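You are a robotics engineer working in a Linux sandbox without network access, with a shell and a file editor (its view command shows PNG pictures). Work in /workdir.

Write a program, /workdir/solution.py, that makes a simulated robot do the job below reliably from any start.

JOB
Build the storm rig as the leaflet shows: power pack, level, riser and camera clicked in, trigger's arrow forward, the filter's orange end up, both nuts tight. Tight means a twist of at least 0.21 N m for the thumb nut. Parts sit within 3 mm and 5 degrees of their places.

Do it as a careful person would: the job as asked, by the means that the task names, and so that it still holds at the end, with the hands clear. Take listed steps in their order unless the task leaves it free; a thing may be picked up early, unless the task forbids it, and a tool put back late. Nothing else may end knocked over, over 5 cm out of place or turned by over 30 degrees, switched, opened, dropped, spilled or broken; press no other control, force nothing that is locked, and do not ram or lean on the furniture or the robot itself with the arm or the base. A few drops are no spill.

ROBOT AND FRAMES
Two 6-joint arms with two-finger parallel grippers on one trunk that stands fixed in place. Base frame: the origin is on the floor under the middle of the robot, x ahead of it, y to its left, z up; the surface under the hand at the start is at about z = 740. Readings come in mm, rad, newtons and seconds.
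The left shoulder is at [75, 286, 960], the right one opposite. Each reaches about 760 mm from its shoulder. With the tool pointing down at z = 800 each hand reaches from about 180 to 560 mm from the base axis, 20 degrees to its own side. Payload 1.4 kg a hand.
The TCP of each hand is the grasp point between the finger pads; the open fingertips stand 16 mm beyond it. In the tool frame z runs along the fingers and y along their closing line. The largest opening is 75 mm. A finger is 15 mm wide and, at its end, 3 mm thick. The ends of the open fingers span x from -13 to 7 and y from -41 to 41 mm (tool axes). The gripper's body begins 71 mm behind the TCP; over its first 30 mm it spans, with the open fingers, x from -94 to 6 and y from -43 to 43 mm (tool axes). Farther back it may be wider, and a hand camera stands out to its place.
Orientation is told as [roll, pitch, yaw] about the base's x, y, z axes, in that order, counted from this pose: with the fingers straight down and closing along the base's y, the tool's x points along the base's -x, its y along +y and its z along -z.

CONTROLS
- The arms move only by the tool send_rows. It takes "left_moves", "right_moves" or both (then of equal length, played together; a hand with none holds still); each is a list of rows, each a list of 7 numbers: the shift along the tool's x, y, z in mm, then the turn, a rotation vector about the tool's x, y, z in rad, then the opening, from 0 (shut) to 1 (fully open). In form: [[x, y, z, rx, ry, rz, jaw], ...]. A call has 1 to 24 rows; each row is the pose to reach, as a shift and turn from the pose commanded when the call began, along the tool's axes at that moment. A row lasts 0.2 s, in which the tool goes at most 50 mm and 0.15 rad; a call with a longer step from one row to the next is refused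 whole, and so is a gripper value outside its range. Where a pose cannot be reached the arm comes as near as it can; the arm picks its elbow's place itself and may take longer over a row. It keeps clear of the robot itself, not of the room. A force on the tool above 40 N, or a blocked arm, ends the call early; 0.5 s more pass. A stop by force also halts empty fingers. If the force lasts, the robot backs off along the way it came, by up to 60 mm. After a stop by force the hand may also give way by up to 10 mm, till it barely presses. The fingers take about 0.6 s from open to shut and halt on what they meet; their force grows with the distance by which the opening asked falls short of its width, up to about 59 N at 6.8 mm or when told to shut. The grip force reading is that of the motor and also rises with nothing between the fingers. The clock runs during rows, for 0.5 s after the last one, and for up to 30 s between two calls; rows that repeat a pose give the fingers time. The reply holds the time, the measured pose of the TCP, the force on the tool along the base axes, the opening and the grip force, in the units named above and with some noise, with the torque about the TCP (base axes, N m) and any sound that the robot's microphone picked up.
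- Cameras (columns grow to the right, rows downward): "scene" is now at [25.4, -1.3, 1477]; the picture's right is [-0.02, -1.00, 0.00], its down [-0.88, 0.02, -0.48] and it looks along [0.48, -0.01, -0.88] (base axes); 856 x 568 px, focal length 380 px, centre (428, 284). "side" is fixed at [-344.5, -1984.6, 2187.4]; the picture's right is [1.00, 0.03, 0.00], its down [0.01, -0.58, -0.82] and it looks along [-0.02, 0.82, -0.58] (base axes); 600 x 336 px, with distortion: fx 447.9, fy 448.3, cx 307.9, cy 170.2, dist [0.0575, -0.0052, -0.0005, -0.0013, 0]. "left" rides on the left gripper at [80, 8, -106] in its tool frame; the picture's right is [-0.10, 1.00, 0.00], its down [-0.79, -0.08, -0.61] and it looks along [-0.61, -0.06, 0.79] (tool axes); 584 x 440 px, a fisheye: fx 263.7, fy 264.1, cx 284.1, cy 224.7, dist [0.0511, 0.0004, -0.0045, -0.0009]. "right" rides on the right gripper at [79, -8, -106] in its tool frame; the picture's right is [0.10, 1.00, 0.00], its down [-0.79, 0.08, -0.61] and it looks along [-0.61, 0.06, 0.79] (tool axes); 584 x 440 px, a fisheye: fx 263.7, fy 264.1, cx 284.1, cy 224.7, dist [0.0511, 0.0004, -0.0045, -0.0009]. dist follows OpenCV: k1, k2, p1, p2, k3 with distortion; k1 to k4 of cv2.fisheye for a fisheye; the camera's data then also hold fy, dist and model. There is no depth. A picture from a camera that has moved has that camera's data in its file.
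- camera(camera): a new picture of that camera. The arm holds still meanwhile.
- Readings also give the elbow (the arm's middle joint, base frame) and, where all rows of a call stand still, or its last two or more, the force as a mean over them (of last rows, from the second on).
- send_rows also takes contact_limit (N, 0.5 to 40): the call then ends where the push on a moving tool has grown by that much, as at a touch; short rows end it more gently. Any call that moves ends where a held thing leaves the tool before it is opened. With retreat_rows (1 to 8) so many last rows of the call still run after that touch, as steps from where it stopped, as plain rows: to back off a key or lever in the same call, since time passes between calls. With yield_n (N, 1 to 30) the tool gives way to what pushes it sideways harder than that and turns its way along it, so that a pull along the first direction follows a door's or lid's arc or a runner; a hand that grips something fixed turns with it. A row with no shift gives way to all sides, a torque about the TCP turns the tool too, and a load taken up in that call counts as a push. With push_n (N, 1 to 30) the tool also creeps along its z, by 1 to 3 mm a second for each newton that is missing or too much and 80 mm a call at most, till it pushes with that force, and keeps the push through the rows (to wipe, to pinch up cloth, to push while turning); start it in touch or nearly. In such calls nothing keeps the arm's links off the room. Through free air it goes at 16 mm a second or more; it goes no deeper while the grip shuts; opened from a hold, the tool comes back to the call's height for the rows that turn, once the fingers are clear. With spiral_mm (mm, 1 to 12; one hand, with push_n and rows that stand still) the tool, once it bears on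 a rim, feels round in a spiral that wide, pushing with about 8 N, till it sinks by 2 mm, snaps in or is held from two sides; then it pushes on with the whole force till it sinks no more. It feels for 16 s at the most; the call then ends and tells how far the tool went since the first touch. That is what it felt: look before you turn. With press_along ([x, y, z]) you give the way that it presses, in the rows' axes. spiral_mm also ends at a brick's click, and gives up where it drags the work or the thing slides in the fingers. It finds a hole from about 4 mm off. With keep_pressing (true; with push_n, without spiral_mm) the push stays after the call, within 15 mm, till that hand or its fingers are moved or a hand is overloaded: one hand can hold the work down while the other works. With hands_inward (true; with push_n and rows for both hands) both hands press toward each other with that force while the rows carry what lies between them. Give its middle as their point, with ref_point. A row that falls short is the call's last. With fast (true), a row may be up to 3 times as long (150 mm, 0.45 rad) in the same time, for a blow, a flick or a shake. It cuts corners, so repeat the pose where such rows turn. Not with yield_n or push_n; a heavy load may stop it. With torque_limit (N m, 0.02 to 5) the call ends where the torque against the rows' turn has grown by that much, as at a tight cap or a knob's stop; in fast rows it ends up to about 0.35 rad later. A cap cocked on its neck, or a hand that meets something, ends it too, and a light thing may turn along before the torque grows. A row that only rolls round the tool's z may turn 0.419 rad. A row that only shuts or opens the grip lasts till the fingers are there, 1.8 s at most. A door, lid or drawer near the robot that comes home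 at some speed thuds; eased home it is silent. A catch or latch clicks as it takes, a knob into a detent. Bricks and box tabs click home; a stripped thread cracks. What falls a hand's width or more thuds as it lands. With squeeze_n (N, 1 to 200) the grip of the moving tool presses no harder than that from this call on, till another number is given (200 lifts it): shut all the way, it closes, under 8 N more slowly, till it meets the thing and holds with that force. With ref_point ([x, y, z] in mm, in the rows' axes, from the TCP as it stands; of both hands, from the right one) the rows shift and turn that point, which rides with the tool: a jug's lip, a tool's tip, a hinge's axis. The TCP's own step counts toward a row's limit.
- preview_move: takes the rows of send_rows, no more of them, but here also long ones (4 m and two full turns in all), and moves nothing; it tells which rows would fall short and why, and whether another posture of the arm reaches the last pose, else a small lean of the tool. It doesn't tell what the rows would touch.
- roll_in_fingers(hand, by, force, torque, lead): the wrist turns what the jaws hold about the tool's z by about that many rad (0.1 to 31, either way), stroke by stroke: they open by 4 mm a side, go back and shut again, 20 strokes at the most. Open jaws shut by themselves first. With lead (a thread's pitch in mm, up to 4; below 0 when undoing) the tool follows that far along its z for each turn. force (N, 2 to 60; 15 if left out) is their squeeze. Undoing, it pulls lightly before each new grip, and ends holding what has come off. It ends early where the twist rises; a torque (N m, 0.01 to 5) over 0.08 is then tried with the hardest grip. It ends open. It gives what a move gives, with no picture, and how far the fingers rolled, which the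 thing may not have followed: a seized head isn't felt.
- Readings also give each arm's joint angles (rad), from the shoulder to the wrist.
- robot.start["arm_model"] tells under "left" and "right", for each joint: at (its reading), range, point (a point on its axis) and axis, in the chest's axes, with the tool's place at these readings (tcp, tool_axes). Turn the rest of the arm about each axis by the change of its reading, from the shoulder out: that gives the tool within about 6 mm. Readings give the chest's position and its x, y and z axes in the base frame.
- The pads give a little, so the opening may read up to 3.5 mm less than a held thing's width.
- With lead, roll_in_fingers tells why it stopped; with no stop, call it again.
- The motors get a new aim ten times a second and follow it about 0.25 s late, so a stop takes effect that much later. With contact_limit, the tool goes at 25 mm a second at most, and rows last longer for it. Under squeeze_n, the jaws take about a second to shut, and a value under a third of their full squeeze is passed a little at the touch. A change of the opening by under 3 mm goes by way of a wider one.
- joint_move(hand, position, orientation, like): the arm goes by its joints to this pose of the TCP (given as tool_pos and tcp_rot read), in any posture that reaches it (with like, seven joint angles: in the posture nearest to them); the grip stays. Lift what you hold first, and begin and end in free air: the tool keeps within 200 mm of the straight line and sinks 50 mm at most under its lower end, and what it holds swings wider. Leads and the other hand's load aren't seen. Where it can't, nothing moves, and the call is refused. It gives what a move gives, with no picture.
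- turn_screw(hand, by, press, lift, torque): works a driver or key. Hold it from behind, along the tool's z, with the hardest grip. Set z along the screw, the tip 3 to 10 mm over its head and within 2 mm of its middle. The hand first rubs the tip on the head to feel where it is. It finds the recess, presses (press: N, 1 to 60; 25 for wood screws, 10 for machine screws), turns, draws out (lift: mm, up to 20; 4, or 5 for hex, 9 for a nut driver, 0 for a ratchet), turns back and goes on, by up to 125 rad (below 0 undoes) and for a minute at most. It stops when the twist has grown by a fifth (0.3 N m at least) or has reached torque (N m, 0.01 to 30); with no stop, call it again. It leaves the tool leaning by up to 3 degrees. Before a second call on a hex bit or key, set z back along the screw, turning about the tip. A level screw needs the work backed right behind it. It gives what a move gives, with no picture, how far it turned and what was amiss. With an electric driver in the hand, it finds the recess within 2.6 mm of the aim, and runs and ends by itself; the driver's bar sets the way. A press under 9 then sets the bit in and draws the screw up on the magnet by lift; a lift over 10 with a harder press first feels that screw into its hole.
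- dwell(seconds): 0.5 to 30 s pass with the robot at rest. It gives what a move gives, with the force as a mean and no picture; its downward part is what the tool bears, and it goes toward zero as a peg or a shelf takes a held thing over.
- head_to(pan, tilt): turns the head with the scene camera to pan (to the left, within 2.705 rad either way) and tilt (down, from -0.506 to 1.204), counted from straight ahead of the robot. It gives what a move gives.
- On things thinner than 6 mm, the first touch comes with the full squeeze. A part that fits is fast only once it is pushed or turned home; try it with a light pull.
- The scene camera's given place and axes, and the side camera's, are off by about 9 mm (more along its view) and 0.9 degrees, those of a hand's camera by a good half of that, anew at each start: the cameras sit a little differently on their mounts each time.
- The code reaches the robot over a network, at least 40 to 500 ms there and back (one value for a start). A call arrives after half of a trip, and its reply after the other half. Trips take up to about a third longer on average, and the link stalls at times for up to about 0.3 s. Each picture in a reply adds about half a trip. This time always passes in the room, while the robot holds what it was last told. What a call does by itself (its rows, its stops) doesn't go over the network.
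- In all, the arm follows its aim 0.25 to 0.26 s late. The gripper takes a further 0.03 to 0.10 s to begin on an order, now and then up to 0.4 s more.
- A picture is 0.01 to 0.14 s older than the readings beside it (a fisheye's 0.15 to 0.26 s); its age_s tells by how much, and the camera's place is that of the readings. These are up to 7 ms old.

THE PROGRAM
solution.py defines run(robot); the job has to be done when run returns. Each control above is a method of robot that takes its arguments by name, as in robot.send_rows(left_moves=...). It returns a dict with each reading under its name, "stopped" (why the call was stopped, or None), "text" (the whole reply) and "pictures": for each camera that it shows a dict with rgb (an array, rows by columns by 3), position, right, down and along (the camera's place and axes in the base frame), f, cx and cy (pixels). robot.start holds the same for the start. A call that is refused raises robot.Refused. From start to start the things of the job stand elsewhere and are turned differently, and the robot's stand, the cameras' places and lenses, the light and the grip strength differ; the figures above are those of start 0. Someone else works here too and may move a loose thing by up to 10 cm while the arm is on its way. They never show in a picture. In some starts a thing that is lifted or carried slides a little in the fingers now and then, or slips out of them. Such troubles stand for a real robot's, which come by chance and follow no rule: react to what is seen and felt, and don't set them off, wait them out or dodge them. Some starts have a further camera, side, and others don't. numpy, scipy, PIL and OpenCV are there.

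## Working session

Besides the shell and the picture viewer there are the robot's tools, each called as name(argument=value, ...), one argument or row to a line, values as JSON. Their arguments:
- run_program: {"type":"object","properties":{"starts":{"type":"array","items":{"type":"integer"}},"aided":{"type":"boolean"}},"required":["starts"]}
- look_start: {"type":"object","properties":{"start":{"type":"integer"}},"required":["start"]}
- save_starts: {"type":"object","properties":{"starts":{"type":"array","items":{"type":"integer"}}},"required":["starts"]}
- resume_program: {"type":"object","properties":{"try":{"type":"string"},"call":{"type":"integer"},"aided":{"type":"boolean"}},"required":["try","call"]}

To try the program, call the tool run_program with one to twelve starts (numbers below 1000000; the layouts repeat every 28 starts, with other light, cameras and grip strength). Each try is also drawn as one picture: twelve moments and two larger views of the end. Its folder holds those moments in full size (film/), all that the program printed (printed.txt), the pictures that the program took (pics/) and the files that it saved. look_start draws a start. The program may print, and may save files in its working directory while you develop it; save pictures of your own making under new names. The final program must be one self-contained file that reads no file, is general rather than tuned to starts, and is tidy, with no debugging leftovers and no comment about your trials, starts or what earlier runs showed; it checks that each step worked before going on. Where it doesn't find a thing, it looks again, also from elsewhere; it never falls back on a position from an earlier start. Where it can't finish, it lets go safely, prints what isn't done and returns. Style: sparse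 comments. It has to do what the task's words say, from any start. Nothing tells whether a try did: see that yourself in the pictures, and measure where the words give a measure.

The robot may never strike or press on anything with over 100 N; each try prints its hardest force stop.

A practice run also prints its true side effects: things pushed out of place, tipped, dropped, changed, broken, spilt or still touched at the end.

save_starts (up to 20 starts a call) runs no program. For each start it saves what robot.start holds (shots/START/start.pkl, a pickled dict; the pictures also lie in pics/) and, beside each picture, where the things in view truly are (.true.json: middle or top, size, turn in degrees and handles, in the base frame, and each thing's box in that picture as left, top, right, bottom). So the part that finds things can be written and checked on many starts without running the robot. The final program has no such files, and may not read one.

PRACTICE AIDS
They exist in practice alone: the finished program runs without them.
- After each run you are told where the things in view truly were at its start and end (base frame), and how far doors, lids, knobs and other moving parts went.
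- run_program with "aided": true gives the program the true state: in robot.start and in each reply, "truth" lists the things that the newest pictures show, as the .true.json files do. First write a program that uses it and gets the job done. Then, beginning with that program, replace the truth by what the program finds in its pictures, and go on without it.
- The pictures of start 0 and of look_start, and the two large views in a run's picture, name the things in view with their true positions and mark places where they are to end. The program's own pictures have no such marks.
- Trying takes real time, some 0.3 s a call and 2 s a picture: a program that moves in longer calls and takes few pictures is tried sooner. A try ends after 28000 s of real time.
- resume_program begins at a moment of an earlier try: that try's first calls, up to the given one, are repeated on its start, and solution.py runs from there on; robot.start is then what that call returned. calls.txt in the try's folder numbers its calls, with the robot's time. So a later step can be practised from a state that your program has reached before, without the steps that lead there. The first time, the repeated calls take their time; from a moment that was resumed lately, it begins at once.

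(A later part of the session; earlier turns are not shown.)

```bash
cd /workdir && cat src/f_belief.py src/g_plan.py
```

```text
# ---------------------------------------------------------------- what the robot believes

class Belief:
    """A Kalman filter over the small errors of every frame: arms, cameras and things."""

    def __init__(self):
        self.frames, self.P = [], np.zeros((0, 0))

    def add(self, frame, spread):
        first = len(self.P)
        self.frames.append(frame)
        self.P = block_diag(self.P, np.diag(np.square(spread)))
        return np.arange(first, len(self.P))

    def relation(self, frame, base=None):
        """How the errors move `frame` against `base`, along the frame's own axes."""
        return adjoint(inv(frame.T)) @ (frame.jacobian() - (base.jacobian() if base else 0))

    def spread(self, frame, base=None):
        H = self.relation(frame, base)
        return H @ self.P @ H.T

    def correct(self, H, prior, shift, posterior):
        """Takes in that the quantity H, expected within `prior`, lies at `shift`, within `posterior`."""
        gain = self.P @ H.T @ np.linalg.inv(prior)
        self.P -= gain @ (prior - posterior) @ gain.T
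        self.P = (self.P + self.P.T) / 2
        change = gain @ shift
        for frame in self.frames:
            frame.nudge(change[frame.slot])

    def measure(self, H, miss, noise):
        S, N = H @ self.P @ H.T, np.diag(np.square(noise))
        self.correct(H, S + N, miss, 0 * N)

    def loosen(self, slot, spread, keep=1.0):
        keep = np.broadcast_to(keep, len(slot))
        self.P[slot] *= keep[:, None]
        self.P[:, slot] *= keep
        self.P[slot, slot] += np.square(spread)


class Frame:
    """A pose on a parent frame, or in the room."""

    def __init__(self, belief, local, spread, parent=None):
        self.belief, self.local, self.parent = belief, local, parent
        self.slot = belief.add(self, spread)

    @property
    def T(self):
        return self.parent.T @ self.local if self.parent else self.local

    def jacobian(self):
        J = self.parent.jacobian() if self.parent else np.zeros((6, len(self.belief.P)))
        J[:, self.slot] += adjoint(self.T)
        return J

    def nudge(self, change):
        self.local = self.local @ twist(change)

    def reset(self, parent, local, spread):
        self.parent, self.local = parent, local
        self.belief.loosen(self.slot, spread, keep=0)

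    def hand_over(self, parent, spread):
        H, P = self.belief.relation(self, parent), self.belief.P
        P[self.slot] = H @ P
        P[:, self.slot] = P @ H.T
        self.parent, self.local = parent, inv(parent.T) @ self.T if parent else self.T
        self.belief.loosen(self.slot, spread)

    def rides_on(self, other):
        return self is other or isinstance(self.parent, Frame) and self.parent.rides_on(other) or self.parent is other


class Thing(Frame):
    def __init__(self, belief, kind):
        super().__init__(belief, np.eye(4), np.zeros(6))
        self.kind, self.shape = kind, kind.shape
        self.known = self.examined = False
        self.not_at = []

    def lose(self):
        self.reset(None, standing(*self.T[:2, 3], 0), np.zeros(6))
        self.known = False

    def doubt(self, base):
        """By how much its outside may lie off against another frame, in mm."""
        v = np.diag(self.belief.spread(self, base))
        return 1.5 * np.sqrt(v[:2].max() + (0 if self.kind.round else v[5] * self.shape.hi[:2].max() ** 2))


class Arm:
    def __init__(self, belief, name):
        self.belief, self.name, self.side = belief, name, 1 if name == 'right' else -1
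        self.kin = Kinematics(self.side, Kinematics.MEAN)
        self.slot = belief.add(self, Kinematics.SPREAD)
        self.q, self.opening, self.jaw = np.zeros(6), FULL_OPENING, FULL_OPENING
        self.held = self.grip = self.camera = None
        self.nudge(0)
        self.grasp = Frame(belief, np.eye(4), np.zeros(6), self)

    def nudge(self, change):
        self.kin = Kinematics(self.side, self.kin.values + change)
        self.T, self.rates = self.kin.frames(self.q)[3], None

    def jacobian(self):
        if self.rates is None:
            others = Kinematics(self.side, self.kin.values + 1e-5 * np.eye(len(self.slot)))
            self.rates = untwist(others.frames(self.q)[3] @ inv(self.T)).T / 1e-5
        J = np.zeros((6, len(self.belief.P)))
        J[:, self.slot] = self.rates
        return J

    def forget(self, part, keep, spread):
        change = np.zeros(len(self.slot))
        change[part] = self.kin.values[part] * (keep - 1)
        self.belief.loosen(self.slot[part], spread, keep)
        self.nudge(change)

    def read(self, told):
        """Takes a new reading of the tool's pose. The play in a joint changes as the joint turns."""
        q = joint_angles(self.side, told)
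        keep, self.q = np.exp(-np.abs(q - self.q) / 0.03), q
        self.forget(Kinematics.SLACK, keep, Kinematics.SPREAD[Kinematics.SLACK] * np.sqrt(1 - keep ** 2))

    def bear(self, mass):
        self.forget(Kinematics.LOAD, 0.0, 0.015 * mass * (Kinematics.SPREAD[Kinematics.SAG] > 0))

    def told(self, q):
        return link_frames(self.side, q)[3]


# ---------------------------------------------------------------- planning

Way = namedtuple('Way', 'cost arm grip')
Ghost = namedtuple('Ghost', 'shape number')
BACK_OFF, HOVER, CRUISE = 55.0, 10.0, 18.0


def open_for(grip, play=9.0):
    return min(FULL_OPENING, grip.width + 2 * play)


@lru_cache(None)
def usable_grips(kind):
    """The grips at which the hand touches the part with its pads alone."""
    def free(grip, opening, backs, least):
        balls = hand_balls(opening)
        X = apply(grip.T @ pose(np.outer(backs, -EZ)), balls[:, :3])
        return (kind.shape.distance(X.reshape(-1, 3)).reshape(len(backs), -1) - balls[:, 3]).min() > least
    return [g for g in kind.grips if free(g, g.width + 1, [0], 0) and free(g, open_for(g), range(0, 60, 8), 1.5)]


def distances(layout, X, r, horizon=45.0):
    """From balls at X (..., 3) to the table and to a layout: {thing: (pose, doubt)}."""
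    shape, r = X.shape[:-1], np.broadcast_to(r, X.shape[:-1]).ravel()
    X = X.reshape(-1, 3)
    d = np.full(len(X), horizon)
    for thing, (T, doubt) in layout.items():
        s = thing.shape
        local = (X - T[:3, 3]) @ T[:3, :3]
        outside = np.maximum(s.lo - local, local - s.hi)
        near = np.flatnonzero(np.maximum(np.maximum(outside[:, 0], outside[:, 1]), outside[:, 2]) - r - doubt < d)
        if len(near):
            d[near] = np.minimum(d[near], s.distance(local[near]) - r[near] - doubt)
    return d.reshape(shape)


def arm_balls(arm, q, opening, load=()):
    """Places (n, m, 3) and radii of the balls that fill the hand, its load, the wrist and the forearm."""
    upper, fore, wrist, tool = arm.kin.frames(q)
    hand = np.vstack([hand_balls(opening), np.c_[np.reshape(load, (-1, 3)), np.zeros(len(load))]])
    groups = ((tool, hand), (wrist, WRIST_BALLS), (fore, FOREARM_BALLS))
    X = np.concatenate([apply(T, B[:, :3]) for T, B in groups], 1)
    return X, np.concatenate([B[:, 3] for _, B in groups]), len(hand), (upper[:, :3, 3], fore[:, :3, 3])


def clearance(arm, q, opening, layout, load=(), other=None):
    """How far the arm stays from things and from the table, and whether it keeps off the robot."""
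    X, r, hand, upper_arm = arm_balls(arm, q, opening, load)
    things, table = distances(layout, X, r).min(1), (X[..., 2] - r).min(1) - TABLE
    own = [SHELF.distance(X.reshape(-1, 3)).reshape(X.shape[:2]) - r - 9,
           segment_distance(X, (-60, 0, 800), (-60, 0, 1600)) - r - 60,
           segment_distance(X[:, :hand], *upper_arm) - r[:hand] - 38]
    own += [segment_distance(X[:, :hand + 1], (60, y, 860), (60, y, 958)) - r[:hand + 1] - 72 for y in (-300, 300)]
    if other is not None:
        frames = other.kin.frames(other.q)
        joints = [f[:3, 3] for f in frames[:3]] + [apply(frames[3], (0, 0, -60))]
        own += [segment_distance(X, a, b) - r - size for a, b, size in zip(joints, joints[1:], (60, 100, 115))]
    return things, table, np.min([d.min(1) for d in own], 0)


def grip_costs(arm, grip, kind, T, layout, offsets, play=9.0, margin=1.0):
    """For each twin of a part at T: the cost of holding it by `grip`, also when it is moved by `offsets`."""
    tools = kind.twins @ grip.T
    backs = tools[:, None] @ pose(np.outer([0.35, 0.7, 1], -BACK_OFF * EZ))
    carried = pose(offsets) @ tools[:, None]
    q = arm.kin.joints(T @ np.concatenate([carried, pose(offsets[0]) @ backs], 1))
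    room = joint_room(q).min(1)
    costs, fit = np.full(len(tools), np.inf), np.flatnonzero(room > 0.045 * margin)
    if len(fit):
        things, table, own = (d.reshape(len(fit), -1).min(1)
                              for d in clearance(arm, q[fit].reshape(-1, 6), open_for(grip, play), layout))
        cost = grip.cost + 2 * np.clip(1 - room[fit] / 0.35, 0, 1) ** 2 + 3 * np.clip(1 - things / 14, 0, 1) ** 2
        costs[fit] = np.where(np.min([things, table, own], 0) > 5 * margin - 3.5, cost, np.inf)
    return costs


def lift_offsets(kind):
    return np.outer([0, 0.5, 1], (kind.lift + HOVER) * EZ)


def seat_offsets(kind):
    start = kind.entry + HOVER * unit(kind.entry)
    return np.array([kind.drop * EZ, (kind.drop * EZ + start) / 2, start, start + 10 * EZ])


def pick_costs(arm, grip, kind, T, layout, margin=1.0):
    return grip_costs(arm, grip, kind, T, layout, lift_offsets(kind), 9.0, margin)


def seat_costs(arm, grip, kind, T, layout, margin=1.0):
    return grip_costs(arm, grip, kind, T, layout, seat_offsets(kind), 4.0, margin)


def ways(costs, arms, kind, T, layout, fine=False):
    """The cost of each (arm, grip) that works at T."""
    found = {(arm, grip): costs(arm, grip, kind, T, layout).min()
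             for arm in arms for grip in usable_grips(kind) if grip.fine or not fine}
    return {key: cost for key, cost in found.items() if np.isfinite(cost)}


def can_pick(arms, kind, T, layout):
    """Whether a part at T can be taken with some room to spare."""
    layout = {thing: (place, doubt + 6) for thing, (place, doubt) in layout.items()}
    return any(np.isfinite(pick_costs(arm, grip, kind, T, layout, 1.2).min())
               for grip in sorted(usable_grips(kind), key=lambda grip: grip.cost) for arm in arms)


def roomy(arm, tools, opening, layout):
    """Which of many tool poses the arm can take, and what their lack of room costs."""
    q = arm.kin.joints(tools)
    index = np.flatnonzero(joint_room(q) > 0.06)[:1500]
    things, table, own = clearance(arm, q[index], opening, layout)
    cost = 3 * np.clip(1 - things / 20, 0, 1) ** 2 + 2 * np.clip(1 - joint_room(q[index]) / 0.35, 0, 1) ** 2
    free = np.min([things, table, own], 0) > 2
    return index[free], cost[free]


def pinches(kind, grip):
    """Whether both fingertips would bear on the part, and nothing else of the hand."""
    def gaps(opening):
        balls = hand_balls(opening)
        return kind.shape.distance(apply(grip.T, balls[:, :3])) - balls[:, 3], balls
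    inside, balls = gaps(grip.width - 4)
    pads = [(inside < 0) & (balls[:, 2] > -10) & (side * balls[:, 1] > 0) for side in (-1, 1)]
    return (min(pad.sum() for pad in pads) > 2 and gaps(grip.width + 7)[0].min() > 0
            and gaps(open_for(grip))[0].min() > 2)


def odd_ways(arms, kind, T, layout, rng, count=30000):
    """Like `ways`, with grips that sit a little askew, for a part that is hard to get at."""
    base, wobble = rng.integers(len(kind.grips), size=count), rng.uniform(-1, 1, (count, 6))
    tools = (rng.choice(kind.twins, count) @ np.array([grip.T for grip in kind.grips])[base] @ pose(8 * EZ)
             @ twist(wobble * (8, 0, 4, 0.15, 0.35, 0.2)) @ pose(-8 * EZ))
    extra = 4 + 1.5 * norm(wobble[:, [0, 3, 5]])
    found = {}
    for arm in arms:
        index, cost = roomy(arm, T @ tools, min(FULL_OPENING, 18 + min(grip.width for grip in kind.grips)), layout)
        grips = (Grip(tools[i], kind.grips[base[i]].width, False, extra[i]) for i in index[np.argsort(cost + extra[index])])
        for grip in itertools.islice((grip for grip in grips if pinches(kind, grip)), 40):
            found[arm, grip] = pick_costs(arm, grip, kind, T, layout).min()
    return {key: cost for key, cost in found.items() if np.isfinite(cost)}


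def best_way(first, second):
    both = [Way(first[key] + second[key], *key) for key in first if key in second]
    return min(both, key=lambda way: way.cost, default=None)


def reach_costs(kind, keys, poses, offsets):
    """A quick bound from reach alone: the cost (poses, keys) of each (arm, grip)."""
    costs = np.empty((len(poses), len(keys)))
    for i, (arm, grip) in enumerate(keys):
        tools = pose(offsets[[0, -1]])[:, None] @ kind.twins[::2 if kind.round else 1] @ grip.T
        room = joint_room(arm.kin.joints(poses[:, None, None] @ tools)).min(1).max(1)
        costs[:, i] = np.where(room > 0.05, grip.cost + 2 * np.clip(1 - room / 0.35, 0, 1) ** 2, np.inf)
    return costs


def without(layout, *things):
    return {t: place for t, place in layout.items() if not any(t.rides_on(thing) for thing in things)}


def footprint(shape):
    points = shape.skin[np.unique(np.round(shape.skin[:, :2] / 16), axis=0, return_index=True)[1]]
    return points * (1, 1, 0)


def flat_distances(layout, X):
    """From points on the table to the outlines of things seen from above."""
    d = np.full(X.shape[:-1], np.inf)
    for thing, (T, doubt) in layout.items():
        local = (X - T[:3, 3]) @ T[:3, :3]
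        outside = np.maximum(thing.shape.lo - local, local - thing.shape.hi)[..., :2]
        d = np.minimum(d, norm(np.maximum(outside, 0)) + np.minimum(outside.max(-1), 0) - doubt)
    return d


def free_spots(kind, layout, table, rng, count=250):
    """Poses on the table with room around them, and how much."""
    x, y = rng.uniform(np.maximum(table[0], (200, -800)), np.minimum(table[1], (620, 800)), (count * 8, 2)).T
    poses = standing(x, y, rng.uniform(-PI, PI, len(x)))
    X = apply(poses, footprint(kind.shape))
    inside = np.minimum(X[..., :2] - table[0], table[1] - X[..., :2]).min((1, 2))
    room = np.minimum(flat_distances(layout, X).min(1), np.minimum(inside, X[..., 0].min(1) - 190) + 5)
    keep = np.flatnonzero(room > 18)[:count]
    return poses[keep], room[keep]


def stopover(kind, first, second, layout, later, table, rng):
    """A spot that one of the `first` ways can serve, and one of the `second` can take from with `later` in place."""
    layouts = layout, {**layout, **later}
    spots, room = free_spots(kind, layouts[1], table, rng)
    if not (first and second and len(spots)):
        return None, None
    sides = [sorted(found, key=found.get)[:14] for found in (first, second)]
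    bounds = [reach_costs(kind, keys, spots, lift_offsets(kind)) + [found[key] for key in keys]
              for found, keys in zip((first, second), sides)]
    extra = 2 * np.clip(1 - room / 60, 0, 1)
    bound = bounds[0].min(1) + bounds[1].min(1) + extra
    best = np.inf, None, None
    for i in np.argsort(bound)[:40]:
        if bound[i] >= best[0] - 0.5:
            break
        put, take = (best_way(found, {key: pick_costs(*key, kind, spots[i], things, 1.2).min()
                                      for key in (keys[j] for j in np.argsort(b[i])[:4])})
                     for found, keys, b, things in zip((first, second), sides, bounds, layouts))
        if put.cost + take.cost + extra[i] < best[0]:
            best = put.cost + take.cost + extra[i], put._replace(cost=put.cost + take.cost), spots[i]
    return best[1:]


def drag_plan(arms, kind, T, layout, rng, count=20000):
    """How shut fingertips can draw a flat part to where it can be picked up: the way, and the shift."""
    heading, lean, roll = rng.uniform((-PI, 0, -PI), (PI, 1.15, PI), (count, 3)).T
    tools = pose(kind.top) @ spin(2, heading) @ spin(1, lean) @ TOOL_DOWN @ spin(2, roll) @ pose(-FINGER[0, 0] * EZ)
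    shifts = [length * np.array([np.cos(a), np.sin(a), 0]) for length in (50, 80, 120, 160) for a in np.arange(0, 6.2, 0.3)]
    hooks = sorted((cost + lean[i], k, i) for k, arm in enumerate(arms) for i, cost in zip(*roomy(arm, T @ tools, 0, layout)))
    for shift in shifts:
        path = pose(np.outer(np.linspace(0, 1, 9), shift)) @ T
        if (flat_distances(layout, apply(path[1:], footprint(kind.shape))).min() > 8
                and can_pick(arms, kind, path[-1], layout)):
            for cost, k, i in hooks[:30]:
                poses = np.concatenate([path @ tools[i], raised(path[[0, -1]], 25) @ tools[i]])
                if len(roomy(arms[k], poses, 0, layout)[0]) == len(poses):
                    return Way(cost, arms[k], Grip(tools[i], 0, False, cost)), shift
    return None, None


def joint_line(arm, a, b, step=9.0):
    ends = arm.told(np.array([a, b]))
    length = norm(ends[0, :3, 3] - ends[1, :3, 3]) + 150 * norm(b - a)
    return np.linspace(a, b, int(length / step) + 2)


def route(arm, goal, opening, layout, load, other, rng, floor):
    """Joint readings that lead the arm to `goal`, closely spaced, and the room at each; None if there is no way."""
    ends = np.array([arm.q, goal])
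    tips = arm.kin.frames(ends)[3]

    def rooms(q):
        things, table, own = clearance(arm, q, opening, layout, load, other)
        return np.stack([things, table + TABLE - floor, own + CRUISE], 1)
    at_ends = rooms(ends)

    def fits(q):
        away = norm(arm.kin.frames(q)[3][:, None, :3, 3] - tips[:, :3, 3])
        needed = np.minimum(CRUISE, (at_ends - 1.5 + np.maximum(away - 10, 0)[..., None] * (0.25, 0.5, 0.25)).min(1))
        return (rooms(q) >= needed).all(1)

    for count in (0, 40, 160)[:2 if floor > TABLE else 3]:
        lifted = [arm.kin.joints(raised(T @ pose((0, 0, -back)), height))
                  for T in tips for back, height in ((0, 30), (0, 70), (0, 130), (50, 0), (90, 40))]
        mixed = ends[0] + rng.uniform(-0.15, 1.15, (count, 1)) * (goal - ends[0])
        mixed += rng.normal(size=(count, 6)) * 0.25 - rng.uniform(size=(count, 1)) * (0, 0.7, 0.3, -0.5, 0, 0)
        nodes = np.vstack([lifted, mixed])
        nodes = nodes[joint_room(nodes) > 0.03]
        nodes = np.vstack([ends, nodes[fits(nodes)] if len(nodes) else nodes])
        lengths = norm((nodes[:, None] - nodes) * (1, 1, 0.8, 0.5, 0.5, 0.4)) + 0.05
        passed = set()
        for _ in range(40 + 2 * count):
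            before = dijkstra(lengths, indices=1, return_predecessors=True)[1]
            if before[0] < 0:
                break
            chain = [0]
            while chain[-1] != 1:
                chain.append(before[chain[-1]])
            for a, b in zip(chain, chain[1:]):
                if (a, b) not in passed and not fits(joint_line(arm, nodes[a], nodes[b])).all():
                    lengths[a, b] = lengths[b, a] = np.inf
                    break
                passed.add((a, b))
            else:
                path = np.vstack([joint_line(arm, nodes[a], nodes[b], 4.0)[1:] for a, b in zip(chain, chain[1:])])
                return path, (rooms(path)[:, :2] + (0, floor - TABLE)).min(1)
    return None


def place_on_plate(step):
    _, under, at = STEPS[step]
    return pose(at) if under is None else place_on_plate(under) @ pose(at)


def lane(arm, T):
    """A layout that keeps the table free between an arm and a part."""
    line = np.array([60, -300 * arm.side, TABLE]) - T[:3, 3]
    return {Ghost(Shape([box(GREY, (-80, 300), 220, (0, 1))], 50), -1): (standing(*T[:2, 3], np.arctan2(line[1], line[0])), 0)}


def rig_before(step, plate):
    """The layout of the parts that sit on the plate when a step comes."""
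    return {Ghost(STEPS[s][0].shape, s): (plate @ place_on_plate(s), 1.0) for s in range(step)}


def slide(A, B, steps):
    """Poses on the table that lead from A to B."""
    s = np.linspace(0, 1, steps)
    x, y, z = (A[:3, 3] + np.outer(s, B[:3, 3] - A[:3, 3])).T
    return standing(x, y, yaw_of(A) + s * wrap(yaw_of(B) - yaw_of(A)), z)


def plate_way(arms, path, layout):
    found = [Way(max(grip_costs(arm, grip, PLATE, T, layout, np.array([0 * EZ, 8 * EZ]))[0] for T in path), arm, grip)
             for arm in arms for grip in usable_grips(PLATE)
             if joint_room(arm.kin.joints(path @ grip.T)).min() > 0.1]
    return min((way for way in found if np.isfinite(way.cost)), key=lambda way: way.cost, default=None)


def wrist_play(arm, seats):
    """Over how many rad the hand can turn a nut at each of these seats."""
    tools = seats[..., None, :, :] @ pose(NUT.entry + 5 * EZ) @ NUT.twins @ usable_grips(NUT)[0].T
    return (joint_room(arm.kin.joints(tools)) > 0.08).sum(-1) * NUT.period


def plate_plan(arms, plate, layout, table):
    """Where the plate should lie for the hands to reach every seat, and which parts lie in its way."""
    here, yaws = plate.T, np.radians([-135, -120, -105, -90, -75, -60, -45])
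    x, y, yaw = grid(np.arange(max(table[0][0] + 95, 300), 470, 20), np.arange(-420, 161, 20), [*yaws, yaw_of(here)]).T
    poses = np.vstack([here[None], standing(x, y, yaw)])
    nuts = [np.max([wrist_play(arm, poses @ place_on_plate(step)) for arm in arms], 0)
            for step in range(len(STEPS)) if STEPS[step][0] is NUT]
    poses, play = poses[np.min(nuts, 0) > 1.9], np.min(nuts, 0)[np.min(nuts, 0) > 1.9]
    paths = np.array([slide(here, T, 9) for T in poses])
    cost = (norm(poses[:, :3, 3] - here[:3, 3]) / 250 + np.abs(wrap(yaw_of(poses) - yaw_of(here)))
            + np.minimum(4, 3 * wrap(yaw_of(poses) + PI / 2) ** 2) + 2 * np.clip(3.4 - play, 0, None))
    moved = norm((poses - here).reshape(-1, 16)) > 0
    corners = apply(poses, grid([-125, 125], [-85, 85], [0]))[..., :2]
    cost[moved & (np.minimum(corners - np.maximum(table[0], (195, -1000)), table[1] - corners).min((1, 2)) < 0)] = np.inf
    in_way = {}
    for thing, (T, doubt) in without(layout, plate).items():
        local = apply(inv(paths[:, 1:]), apply(T, footprint(thing.shape)))
        in_way[thing] = moved & ((np.abs(local[..., :2]) - (125, 85)).max(-1).min((1, 2)) < 10 + doubt)
        shiftable = thing.kind.grips and thing.parent is None
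        cost[in_way[thing]] += 1.3 + (thing.shape.reach / 45) ** 2 if shiftable else np.inf
    best = np.argsort(cost + moved)[:70]
    best = best[np.isfinite(cost[best])]
    cost += moved
    for kind in (HOLDER, TRIGGER, DARK_FILTER, TALL_FILTER, POST, ROOF):
        keys = [(arm, grip) for arm in arms for grip in usable_grips(kind) if grip.fine]
        steps = [step for step in range(len(STEPS)) if STEPS[step][0] is kind]
        parts = [thing for thing in layout if thing.kind is kind]
        seats = [reach_costs(kind, keys, poses[best] @ place_on_plate(step), seat_offsets(kind)) for step in steps]
        relay = 12 if any(part.parent for part in parts) else 2.5
        picks = [np.minimum(reach_costs(kind, keys, part.T[None], lift_offsets(kind)), relay) for part in parts]
        cost[best] += np.min([sum((a + b).min(1) for a, b in zip(order, seats))
                              for order in itertools.permutations(picks)], 0)
    for i in sorted(best, key=cost.__getitem__):
        blockers = [thing for thing in in_way if in_way[thing][i]]
        if np.isfinite(cost[i]) and (not moved[i] or plate_way(arms, paths[i], without(layout, plate, *blockers))):
            return poses[i], blockers
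    return here, []
```

```bash
cd /workdir && cat src/h_eyes.py src/i_hands.py
```

```text
# ---------------------------------------------------------------- seeing

Fit = namedtuple('Fit', 'M prior spread info merit')
# What gives a thing away: a colour, the heights at which it shows, and the width of that patch.
CUES = {PLATE: (YELLOW, [9], 200), ROOF: (SLATE, [3], 190), LEAFLET: (PAPER, [90, 130, 170], 250),
        RISER: (BLUE, [35], 50), NUT: (RED, [10], 28), LEVEL: (LIME, [18], 18), TRIGGER: (ORANGE, [20], 36),
        FILTER_STAND: (AMBER, [85, 95], 40), CAMERA: (BLACK, [35], 100), POST_STAND: (STEEL, [40, 70, 100, 130], 14),
        PACK: (BLACK, [22], 50), WEIGHT: (GREY, [10], 48), HOLDER: (GREY, [10, 25, 45, 65], 50)}
KIT = [*CUES, WEIGHT, NUT]
IN_STANDS = {FILTER_STAND: [(DARK_FILTER, pose((0, -20.5, 5)) @ spin(0, 0.03)), (TALL_FILTER, pose((0, 20.5, 5)) @ spin(0, 0.03))],
             POST_STAND: [(POST, pose((-35, 0, 5))), (POST, pose((35, 0, 5)))]}
MERITS = (0.62, 0.48)
UPRIGHT = np.array([0.15, 0.002, 0.002])


def on_table(shift, turn):
    return np.r_[shift, shift, UPRIGHT, turn]


class Eyes:
    """Keeps track of the arms and of the things on the table."""

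    def __init__(self, robot):
        self.robot, self.belief, self.rng = robot, Belief(), np.random.default_rng(0)
        self.arms = [Arm(self.belief, name) for name in ('left', 'right')]
        self.neck = Frame(self.belief, np.eye(4), np.zeros(6))
        self.head = Frame(self.belief, np.eye(4), [6, 6, 9, 0.012, 0.012, 0.012], self.neck)
        self.sounds, self.whites, self.table = [], {}, np.array([[200.0, -600], [750, 350]])
        self.take(robot.start)
        for arm in self.arms:
            arm.mount = inv(arm.told(arm.q)) @ told_pose(robot.start['pictures'][arm.name])
            arm.camera = Frame(self.belief, arm.mount, [4, 4, 7, 0.007, 0.007, 0.007], arm)
        self.things = [Thing(self.belief, kind) for kind in sorted(KIT, key=KIT.index)]
        self.plate = self.things[0]
        for stand in self.things[:]:
            for kind, local in IN_STANDS.get(stand.kind, ()):
                self.things.append(Thing(self.belief, kind))
                self.things[-1].reset(stand, local, [1.2, 0.8, 0.4, 0.02, 0.006, 0.015])
                self.things[-1].known = True

    def take(self, reply):
        for arm in self.arms:
            turn = Rotation.from_euler('xyz', reply[arm.name + '_tcp_rot']).as_matrix()
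            arm.read(pose(reply[arm.name + '_tool_pos'], turn) @ TOOL_DOWN)
            arm.opening = reply[arm.name + '_grip_width']
        return self.listen(reply)

    def listen(self, reply):
        self.sounds += re.findall(r'\w+', str(reply.get('heard', '')))
        return reply

    def clicked(self):
        return [sound for sound in self.sounds if sound in ('snap', 'pop')][-1:] == ['snap']

    def present(self):
        return [t for t in self.things if all(u.known for u in self.things if t.rides_on(u))]

    def riders(self, thing):
        return [t for t in self.things if t.rides_on(thing) and t.known or t is thing]

    # -- pictures

    def picture(self, arm=None):
        name = arm.name if arm else 'scene'
        return self.view(self.listen(self.robot.camera(camera=name))['pictures'][name], arm)

    def view(self, picture, arm=None):
        if arm:
            arm.read(told_pose(picture) @ inv(arm.mount))
        else:
            self.neck.local = told_pose(picture)
        view = View(picture, arm.camera if arm else self.head)
        for other in self.arms:
            if other is not arm:
                hand = hand_balls(other.opening)
                for T, balls in zip(other.kin.frames(other.q), (UPPER_BALLS, FOREARM_BALLS, WRIST_BALLS, hand)):
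                    view.block(apply(T, balls[:, :3]), balls[:, 3] + 3)
        spots = grid(*(np.linspace(40, n - 40, 34) for n in view.size))
        ground = self.ground(view, spots)
        bare = view.shows(spots) & (ground > self.table[0]).all(1) & (ground < self.table[1]).all(1)
        bare &= first_hits(self.scene(view), view.rays(spots))[1] < 0
        self.whites[arm] = view.balance(spots[bare], self.whites.get(arm, 150.0))
        return view

    @staticmethod
    def ground(view, uv):
        eye, rays = view.camera.T[:3, 3], view.rays(uv) @ view.camera.T[:3, :3].T
        return eye[:2] + rays[:, :2] * (TABLE - eye[2]) / np.minimum(rays[:, 2:], -0.01)

    def scene(self, view, apart=()):
        to_camera, arm = inv(view.camera.T), view.camera.parent
        scene = [(t.shape, to_camera @ t.T) for t in self.present() if t not in apart] + [(SHELF, to_camera)]
        if arm in self.arms:
            own = fingers(FINGER_ROOTS, arm.opening) + ([] if arm in apart else fingers(FINGER_TIPS, arm.opening))
            scene += [(shape, to_camera @ arm.T @ L) for shape, L in own + [(GRIPPER_BODY, np.eye(4))]]
        return scene

    def match(self, view, thing):
        riders = self.riders(thing)
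        return Match(view, [(t.shape, inv(thing.T) @ t.T) for t in riders], self.scene(view, riders))

    # -- following what is known

    def fit(self, match, M, spread, turns=None):
        """The best fit near M. `turns` are tried about the subject's z on top of its doubt."""
        size, J = match.size(M), match.pixel_rates(M)[1]
        loose = np.sqrt(np.diag(J @ spread @ J.T).max() + size ** 2 * np.diag(spread)[3:].max())
        starts = [(M, M)]
        if turns is not None or loose > 2:
            pace = np.clip(3.5 / size, 0.06, 0.2)
            count = int(min(2.5 * np.sqrt(spread[5, 5]), 0.5) / pace)
            found = sorted(match.search(M, spread, np.arange(-count, count + 1) * pace if turns is None else turns),
                           key=lambda item: -item[0])
            starts = []
            for score, N in found:
                if score > 0.7 * found[0][0] and all(gap(N, other)[1] > 0.5 for other, _ in starts):
                    starts.append((N, M if turns is None else pose(M[:3, 3], N[:3, :3])))
        fits = []
        for N, prior in starts[:4]:
            reach = np.clip(min(2.5 * loose, size / 6), 3, 9)
            N, share, info = match.refine(N, prior, spread, np.geomspace(reach, 2, 3 + (reach > 5)))
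            fits.append(Fit(N, prior, spread, info, share * np.sqrt(match.colours(N)[1])))
        return max(fits, key=lambda fit: fit.merit, default=Fit(M, M, spread, np.zeros((6, 6)), 0.0))

    def accept(self, view, frame, fit):
        after = np.linalg.inv(np.linalg.inv(fit.spread) + fit.info)
        self.belief.correct(self.belief.relation(frame, view.camera), fit.spread, untwist(inv(fit.prior) @ fit.M), after)

    def expected(self, view, frame):
        M = inv(view.camera.T) @ frame.T
        blur = norm(M[:3, 3]) / view.f[0]
        noise = np.r_[np.full(3, 0.1 + 0.25 * blur), np.full(3, 0.002 + 0.002 * blur)]
        return M, self.belief.spread(frame, view.camera) + np.diag(noise ** 2)

    def see_fingers(self, view, arm):
        match = Match(view, fingers(FINGER_TIPS, arm.opening), self.scene(view, [arm]))
        M, spread = self.expected(view, arm)
        fit = self.fit(match, M, spread)
        if fit.merit > 0.5:
            self.accept(view, arm, fit)

    def track(self, view, thing, learn=True, least=0.45):
        """True if the thing shows where it is expected, False if it should but doesn't, None if it is out of sight."""
        match, (M, spread) = self.match(view, thing), self.expected(view, thing)
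        in_sight = match.colours(M)[0]
        if in_sight < 0.15:
            return None
        fit = self.fit(match, M, spread)
        shift = untwist(inv(M) @ fit.M)
        surprise = shift @ np.linalg.solve(spread, shift)
        if fit.merit > least and surprise < (40 if fit.merit < 0.7 else 80):
            if learn:
                self.accept(view, thing, fit)
            return True
        return False if in_sight > 0.6 else None

    def middle(self, thing):
        return apply(thing.T, thing.shape.middle)

    def loose(self):
        return [t for t in self.things if t.known and t.parent is None]

    def look(self, arm, *subjects):
        """Follows what a hand's camera shows, the subjects each by itself. Gives the view and what was seen."""
        view, seen = self.picture(arm), {}
        away = {t: norm(self.middle(t) - view.camera.T[:3, 3]) for t in self.loose() if t.kind is not LEAFLET}
        if not arm.held:
            self.see_fingers(view, arm)
        near = sorted((t for t in away if away[t] < 330 + 2 * t.shape.reach), key=lambda t: away[t] / t.shape.reach)
        racked = [t for t in self.things if t.parent in near and t.parent.kind in IN_STANDS]
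        for thing in dict.fromkeys([*near, *racked, *subjects]):
            seen[thing] = self.track(view, thing)
        for thing in near:
            in_sight = self.match(view, thing).colours(inv(view.camera.T) @ thing.T)[0]
            if seen[thing] is False and any(seen.values()) or not thing.examined and in_sight > 0.7 and away[thing] < 340:
                seen[thing] = self.examine(view, thing, seen[thing])
        return view, seen

    def examine(self, view, thing, seen):
        """Makes sure which way round a thing stands, and looks for it if it has been moved."""
        match, spot = self.match(view, thing), self.middle(thing)[:2]
        merit = self.fit(match, *self.expected(view, thing)).merit if seen else 0.0
        if not (seen and thing.kind.round):
            seen = (self.find(view, thing, max(merit + 0.04, 0.55), [spot], 4) or seen
                    or any(self.find(view, thing, least) for least in MERITS))
        if seen is False and norm(self.middle(thing) - view.camera.T[:3, 3]) < 340:
            thing.not_at.append(spot)
            thing.lose()
        thing.examined = seen
        return seen

    # -- finding things

    def unexplained(self, view, apart=()):
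        """A mask of the pixels that show the table's top or something on it that is not accounted for."""
        uv = grid(*(np.arange(1.5, n, 4) for n in view.size))
        rays = view.rays(uv)
        free = (first_hits(self.scene(view, apart), rays, -0.5)[1] < 0) & view.shows(uv)
        return cv2.resize(np.float32(free.reshape(len(np.unique(uv[:, 0])), -1).T), tuple(view.size)) > 0.9

    def likely_spots(self, view, thing, count):
        """Places on the table where the thing's telling colour shows and nothing known accounts for it."""
        colour, heights, width = CUES[thing.kind]
        xs, ys = (np.arange(a, b, 5.0) for a, b in zip(*self.table + ((-15,), (15,))))
        uv = view.pixel(grid(heights, xs, ys)[:, [1, 2, 0]] + TABLE * EZ)
        tones = view.sample(uv, view.tones)
        sign = np.max([likeness(tones, tone(np.multiply(colour[:3], shade))) for shade in (1, colour[3])], 0)
        sign *= np.clip(norm(tones - tone(np.ones(3))) / 0.15 - 0.5, 0, 1)
        free = view.sample(uv, np.float32(self.unexplained(view, self.riders(thing))))
        if np.ptp(colour[:3]) < 0.05:
            ground = self.ground(view, uv)
            free *= ((ground > self.table[0] + 10) & (ground < self.table[1] - 10)).all(1)
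        sign, free = (cv2.GaussianBlur(v.reshape(len(heights), len(xs), -1).mean(0), (0, 0), width / 16)
                      for v in (sign * free, free))
        sign /= 0.2 + 0.8 * free
        spots = []
        while len(spots) < count and sign.max() > 0.08:
            i, j = np.unravel_index(sign.argmax(), sign.shape)
            spots.append((xs[i], ys[j]))
            cv2.circle(sign, (int(j), int(i)), int(5 + width / 10), 0, -1)
        return spots

    def scan(self, view, thing, spot, shift):
        """The best fit of the thing standing about `spot`, turned any way."""
        match = self.match(view, thing)
        M = inv(view.camera.T) @ standing(*spot, 0) @ pose(-match.middle * (1, 1, 0))
        seen = adjoint(inv(view.camera.T @ M)) @ view.camera.jacobian()
        spread = seen @ self.belief.P @ seen.T + np.diag(np.square([shift, shift, 0.6, 0.006, 0.006, 0.15]))
        count = 1 if thing.kind.round else int(2 * PI / np.clip(6 / match.size(M), 0.13, 0.26)) + 1
        return self.fit(match, M, spread, np.arange(count) * 2 * PI / count)

    def find(self, view, thing, merit, spots=None, shift=None):
        shift = shift or 4 + thing.shape.reach / 7
        spots = self.likely_spots(view, thing, 5) if spots is None else spots
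        best = None
        for spot in spots:
            fit = self.scan(view, thing, spot, shift)
            in_sight = self.match(view, thing).colours(fit.M)[0]
            place = apply(view.camera.T @ fit.M, thing.shape.middle)[:2]
            if fit.merit < 0.7 and any(norm(place - wrong) < 20 for wrong in thing.not_at):
                continue
            if in_sight > 0.35 and fit.merit * (0.7 + 0.3 * in_sight) > merit:
                best, merit = fit, fit.merit * (0.7 + 0.3 * in_sight)
            if merit > 0.8:
                break
        if best is None:
            return False
        T = view.camera.T @ best.M
        thing.reset(None, standing(T[0, 3], T[1, 3], yaw_of(T)), on_table(40, 0.3))
        thing.known = True
        M, spread = self.expected(view, thing)
        match = self.match(view, thing)
        N, _, info = match.refine(best.M, M, spread, (2,))
        self.accept(view, thing, Fit(N, M, spread, info, merit))
        return True

    def outline_table(self, view):
        """Finds the rectangle that takes in the most of the table's colour and the least of any other."""
        xs, ys = np.arange(120, 1050, 8.0), np.arange(-1000, 800, 8.0)
        uv = view.pixel(grid(xs, ys, [TABLE]))
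        off = np.abs(view.sample(uv, cv2.blur(view.tones, (3, 3))) - tone(np.ones(3)))
        gain = ((off < (0.6, 0.2, 0.2)).all(1) - 0.5) * view.sample(uv, np.float32(self.unexplained(view)))
        gain, spans = gain.reshape(len(xs), -1), [slice(None), slice(None)]
        for axis in (1, 0, 1, 0):
            total = np.cumsum(gain[spans[0]].sum(0) + 0.1 if axis else gain[:, spans[1]].sum(1) + 0.1)
            last = (total - np.minimum.accumulate(total)).argmax()
            spans[axis] = slice(total[:last + 1].argmin(), last + 1)
        if len(xs[spans[0]]) > 30 and len(ys[spans[1]]) > 60:
            self.table = np.array([xs[spans[0]][[0, -1]], ys[spans[1]][[0, -1]]]).T

    def find_missing(self, view, merits=MERITS):
        for merit in merits:
            for thing in self.things:
                if not thing.known and self.find(view, thing, merit):
                    thing.examined = False
                    if thing.kind is LEAFLET and view.camera is self.head:
                        self.outline_table(view)

    def survey(self):
        """Checks every thing with the head camera and looks for those that are missing."""
        view = self.picture()
        if not self.plate.known:
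            self.outline_table(view)
        for thing in self.loose():
            if self.track(view, thing, learn=False) is False:
                self.find(view, thing, MERITS[0])
                thing.examined = False
        self.find_missing(view)
        return view


# ---------------------------------------------------------------- moving

PARKED = np.array([-1.5, -0.1, 1.8, 1.3, 1.57, 0])
ROW_MM, ROW_RAD, ROWS = 44.0, 0.13, 24


def paced(start, poses, limits):
    """Picks rows from closely spaced poses, so that the hand starts and stops gently and keeps to the limits."""
    shift, turn = gap(np.vstack([start[None], poses[:-1]]), poses)
    steps = np.maximum(shift, turn * ROW_MM / ROW_RAD)
    gone = np.cumsum(steps)
    limits = np.minimum(limits, np.sqrt(36 + 18 * np.minimum(gone, gone[-1] - gone)))
    rows, spent = [], 0.0
    for i, cost in enumerate(steps / limits):
        if spent + cost > 1 and i:
            rows.append(poses[i - 1])
            spent = 0.0
        spent += cost
    return np.array(rows + [poses[-1]])


class Hands(Eyes):
    def other(self, arm):
        return self.arms[arm is self.arms[0]]

    def layout(self, base=None):
        """The things that no hand holds, with their doubt against `base` or the plate."""
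        free = [t for t in self.present() if not any(t.rides_on(arm) for arm in self.arms)]
        return {t: (t.T, min(t.doubt(base or self.plate), 20)) for t in free}

    def command(self, name, **arguments):
        try:
            return self.take(getattr(self.robot, name)(**arguments))
        except self.robot.Refused as refusal:
            raise Setback(f'a move was refused: {refusal}')

    def play(self, arm, rows, **options):
        """Sends rows: poses in the tool's axes."""
        rows = [[*row.tolist(), float(arm.jaw / FULL_OPENING)] for row in untwist(np.asarray(rows))]
        return self.command('send_rows', **{arm.name + '_moves': rows}, **options)

    def follow(self, arm, q, limits=ROW_MM, **options):
        """Runs along closely spaced joint readings. Gives the reply of a call that was stopped, else None."""
        poses = paced(arm.told(arm.q), arm.told(q), limits)
        poses = np.vstack([poses, poses[[-1, -1]]])
        for part in np.array_split(poses, -(-len(poses) // ROWS)):
            reply = self.play(arm, inv(arm.told(arm.q)) @ part, **options)
            if reply['stopped']:
                return reply
            shift, turn = gap(arm.told(arm.q), part[-1])
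            if shift > 25 or turn > 0.15:
                raise Setback(f'the {arm.name} arm fell short of its way')
        return None

    def straight(self, arm, T, speed=ROW_MM, **options):
        shift, turn = gap(arm.T, T)
        q = arm.kin.joints(line(arm.T, T, int(max(shift, 300 * turn)) + 1))
        if joint_room(q[-1]) < -0.01:
            raise Setback(f'the {arm.name} arm cannot reach there')
        return self.follow(arm, q, speed, **options)

    def reach(self, arm, T, within=0.6, speed=ROW_MM, **options):
        """Goes straight to T and takes up what the soft joints leave."""
        for _ in range(4):
            shift, turn = gap(arm.T, T)
            if max(shift, 120 * turn) < within:
                break
            if self.straight(arm, T, speed, **options):
                raise Setback(f'the {arm.name} hand met something on its way')

    def travel(self, arm, q):
        """Goes to joint readings, if it can at a height where nothing that has been moved can be in the way."""
        load = apply(inv(arm.T) @ arm.held.T, arm.held.shape.skin) if arm.held else ()
        for floor in (TABLE + 95, TABLE):
            found = route(arm, q, max(arm.opening, arm.jaw), self.layout(), load, self.other(arm), self.rng, floor)
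            if found:
                if self.follow(arm, found[0], np.clip(1.1 * found[1], 10, ROW_MM)):
                    raise Setback(f'the {arm.name} arm was stopped on its way')
                return
        raise Setback(f'no free way for the {arm.name} arm')

    def park(self, arm):
        if np.abs(arm.q - PARKED).max() > 0.1:
            self.travel(arm, PARKED)

    def go(self, arm, T):
        self.park(self.other(arm))
        self.travel(arm, arm.kin.joints(T))

    def set_jaw(self, arm, opening, **options):
        arm.jaw = opening
        return self.play(arm, [np.eye(4)], **options)

    def swing_clear(self):
        """Lifts both hands over anything that may stand on the table and swings them aside."""
        for arm in self.arms:
            high = np.clip(arm.q - (0, 0.22, 0, 0, 0, 0), *(LIMITS + (0.05, -0.05)).T)
            q = np.vstack([joint_line(arm, arm.q, high, 4.0)[1:], joint_line(arm, high, PARKED, 4.0)[1:]])
            if self.follow(arm, q):
                raise Setback(f'the {arm.name} arm met something on its way')

    def viewpoints(self, arm, point, distances, count=160):
        """Joint readings at which the hand's camera has a free view of a point."""
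        heading = np.arctan2(point[1] + 300 * arm.side, point[0] - 60)
        yaw, tilt, across, up, distance = self.rng.uniform([-1.1, -0.15, -0.4, 0.15, distances[0]],
                                                           [1.1, 0.75, 0.4, 0.5, distances[1]], (count, 5)).T
        cameras = spin(2, heading + yaw) @ spin(1, -tilt) @ TOOL_DOWN @ arm.camera.local
        rays = (cameras[:, :3, :3] @ unit(np.c_[across, -up, np.ones(count)])[..., None])[..., 0]
        cameras[:, :3, 3] = point - distance[:, None] * rays
        q = arm.kin.joints(cameras @ inv(arm.camera.local))
        q = q[joint_room(q) > 0.15]
        if len(q):
            things, table, own = clearance(arm, q, FULL_OPENING, self.layout())
            q = q[(things > 22) & (table > 45) & (own > 10)]
        return q
```

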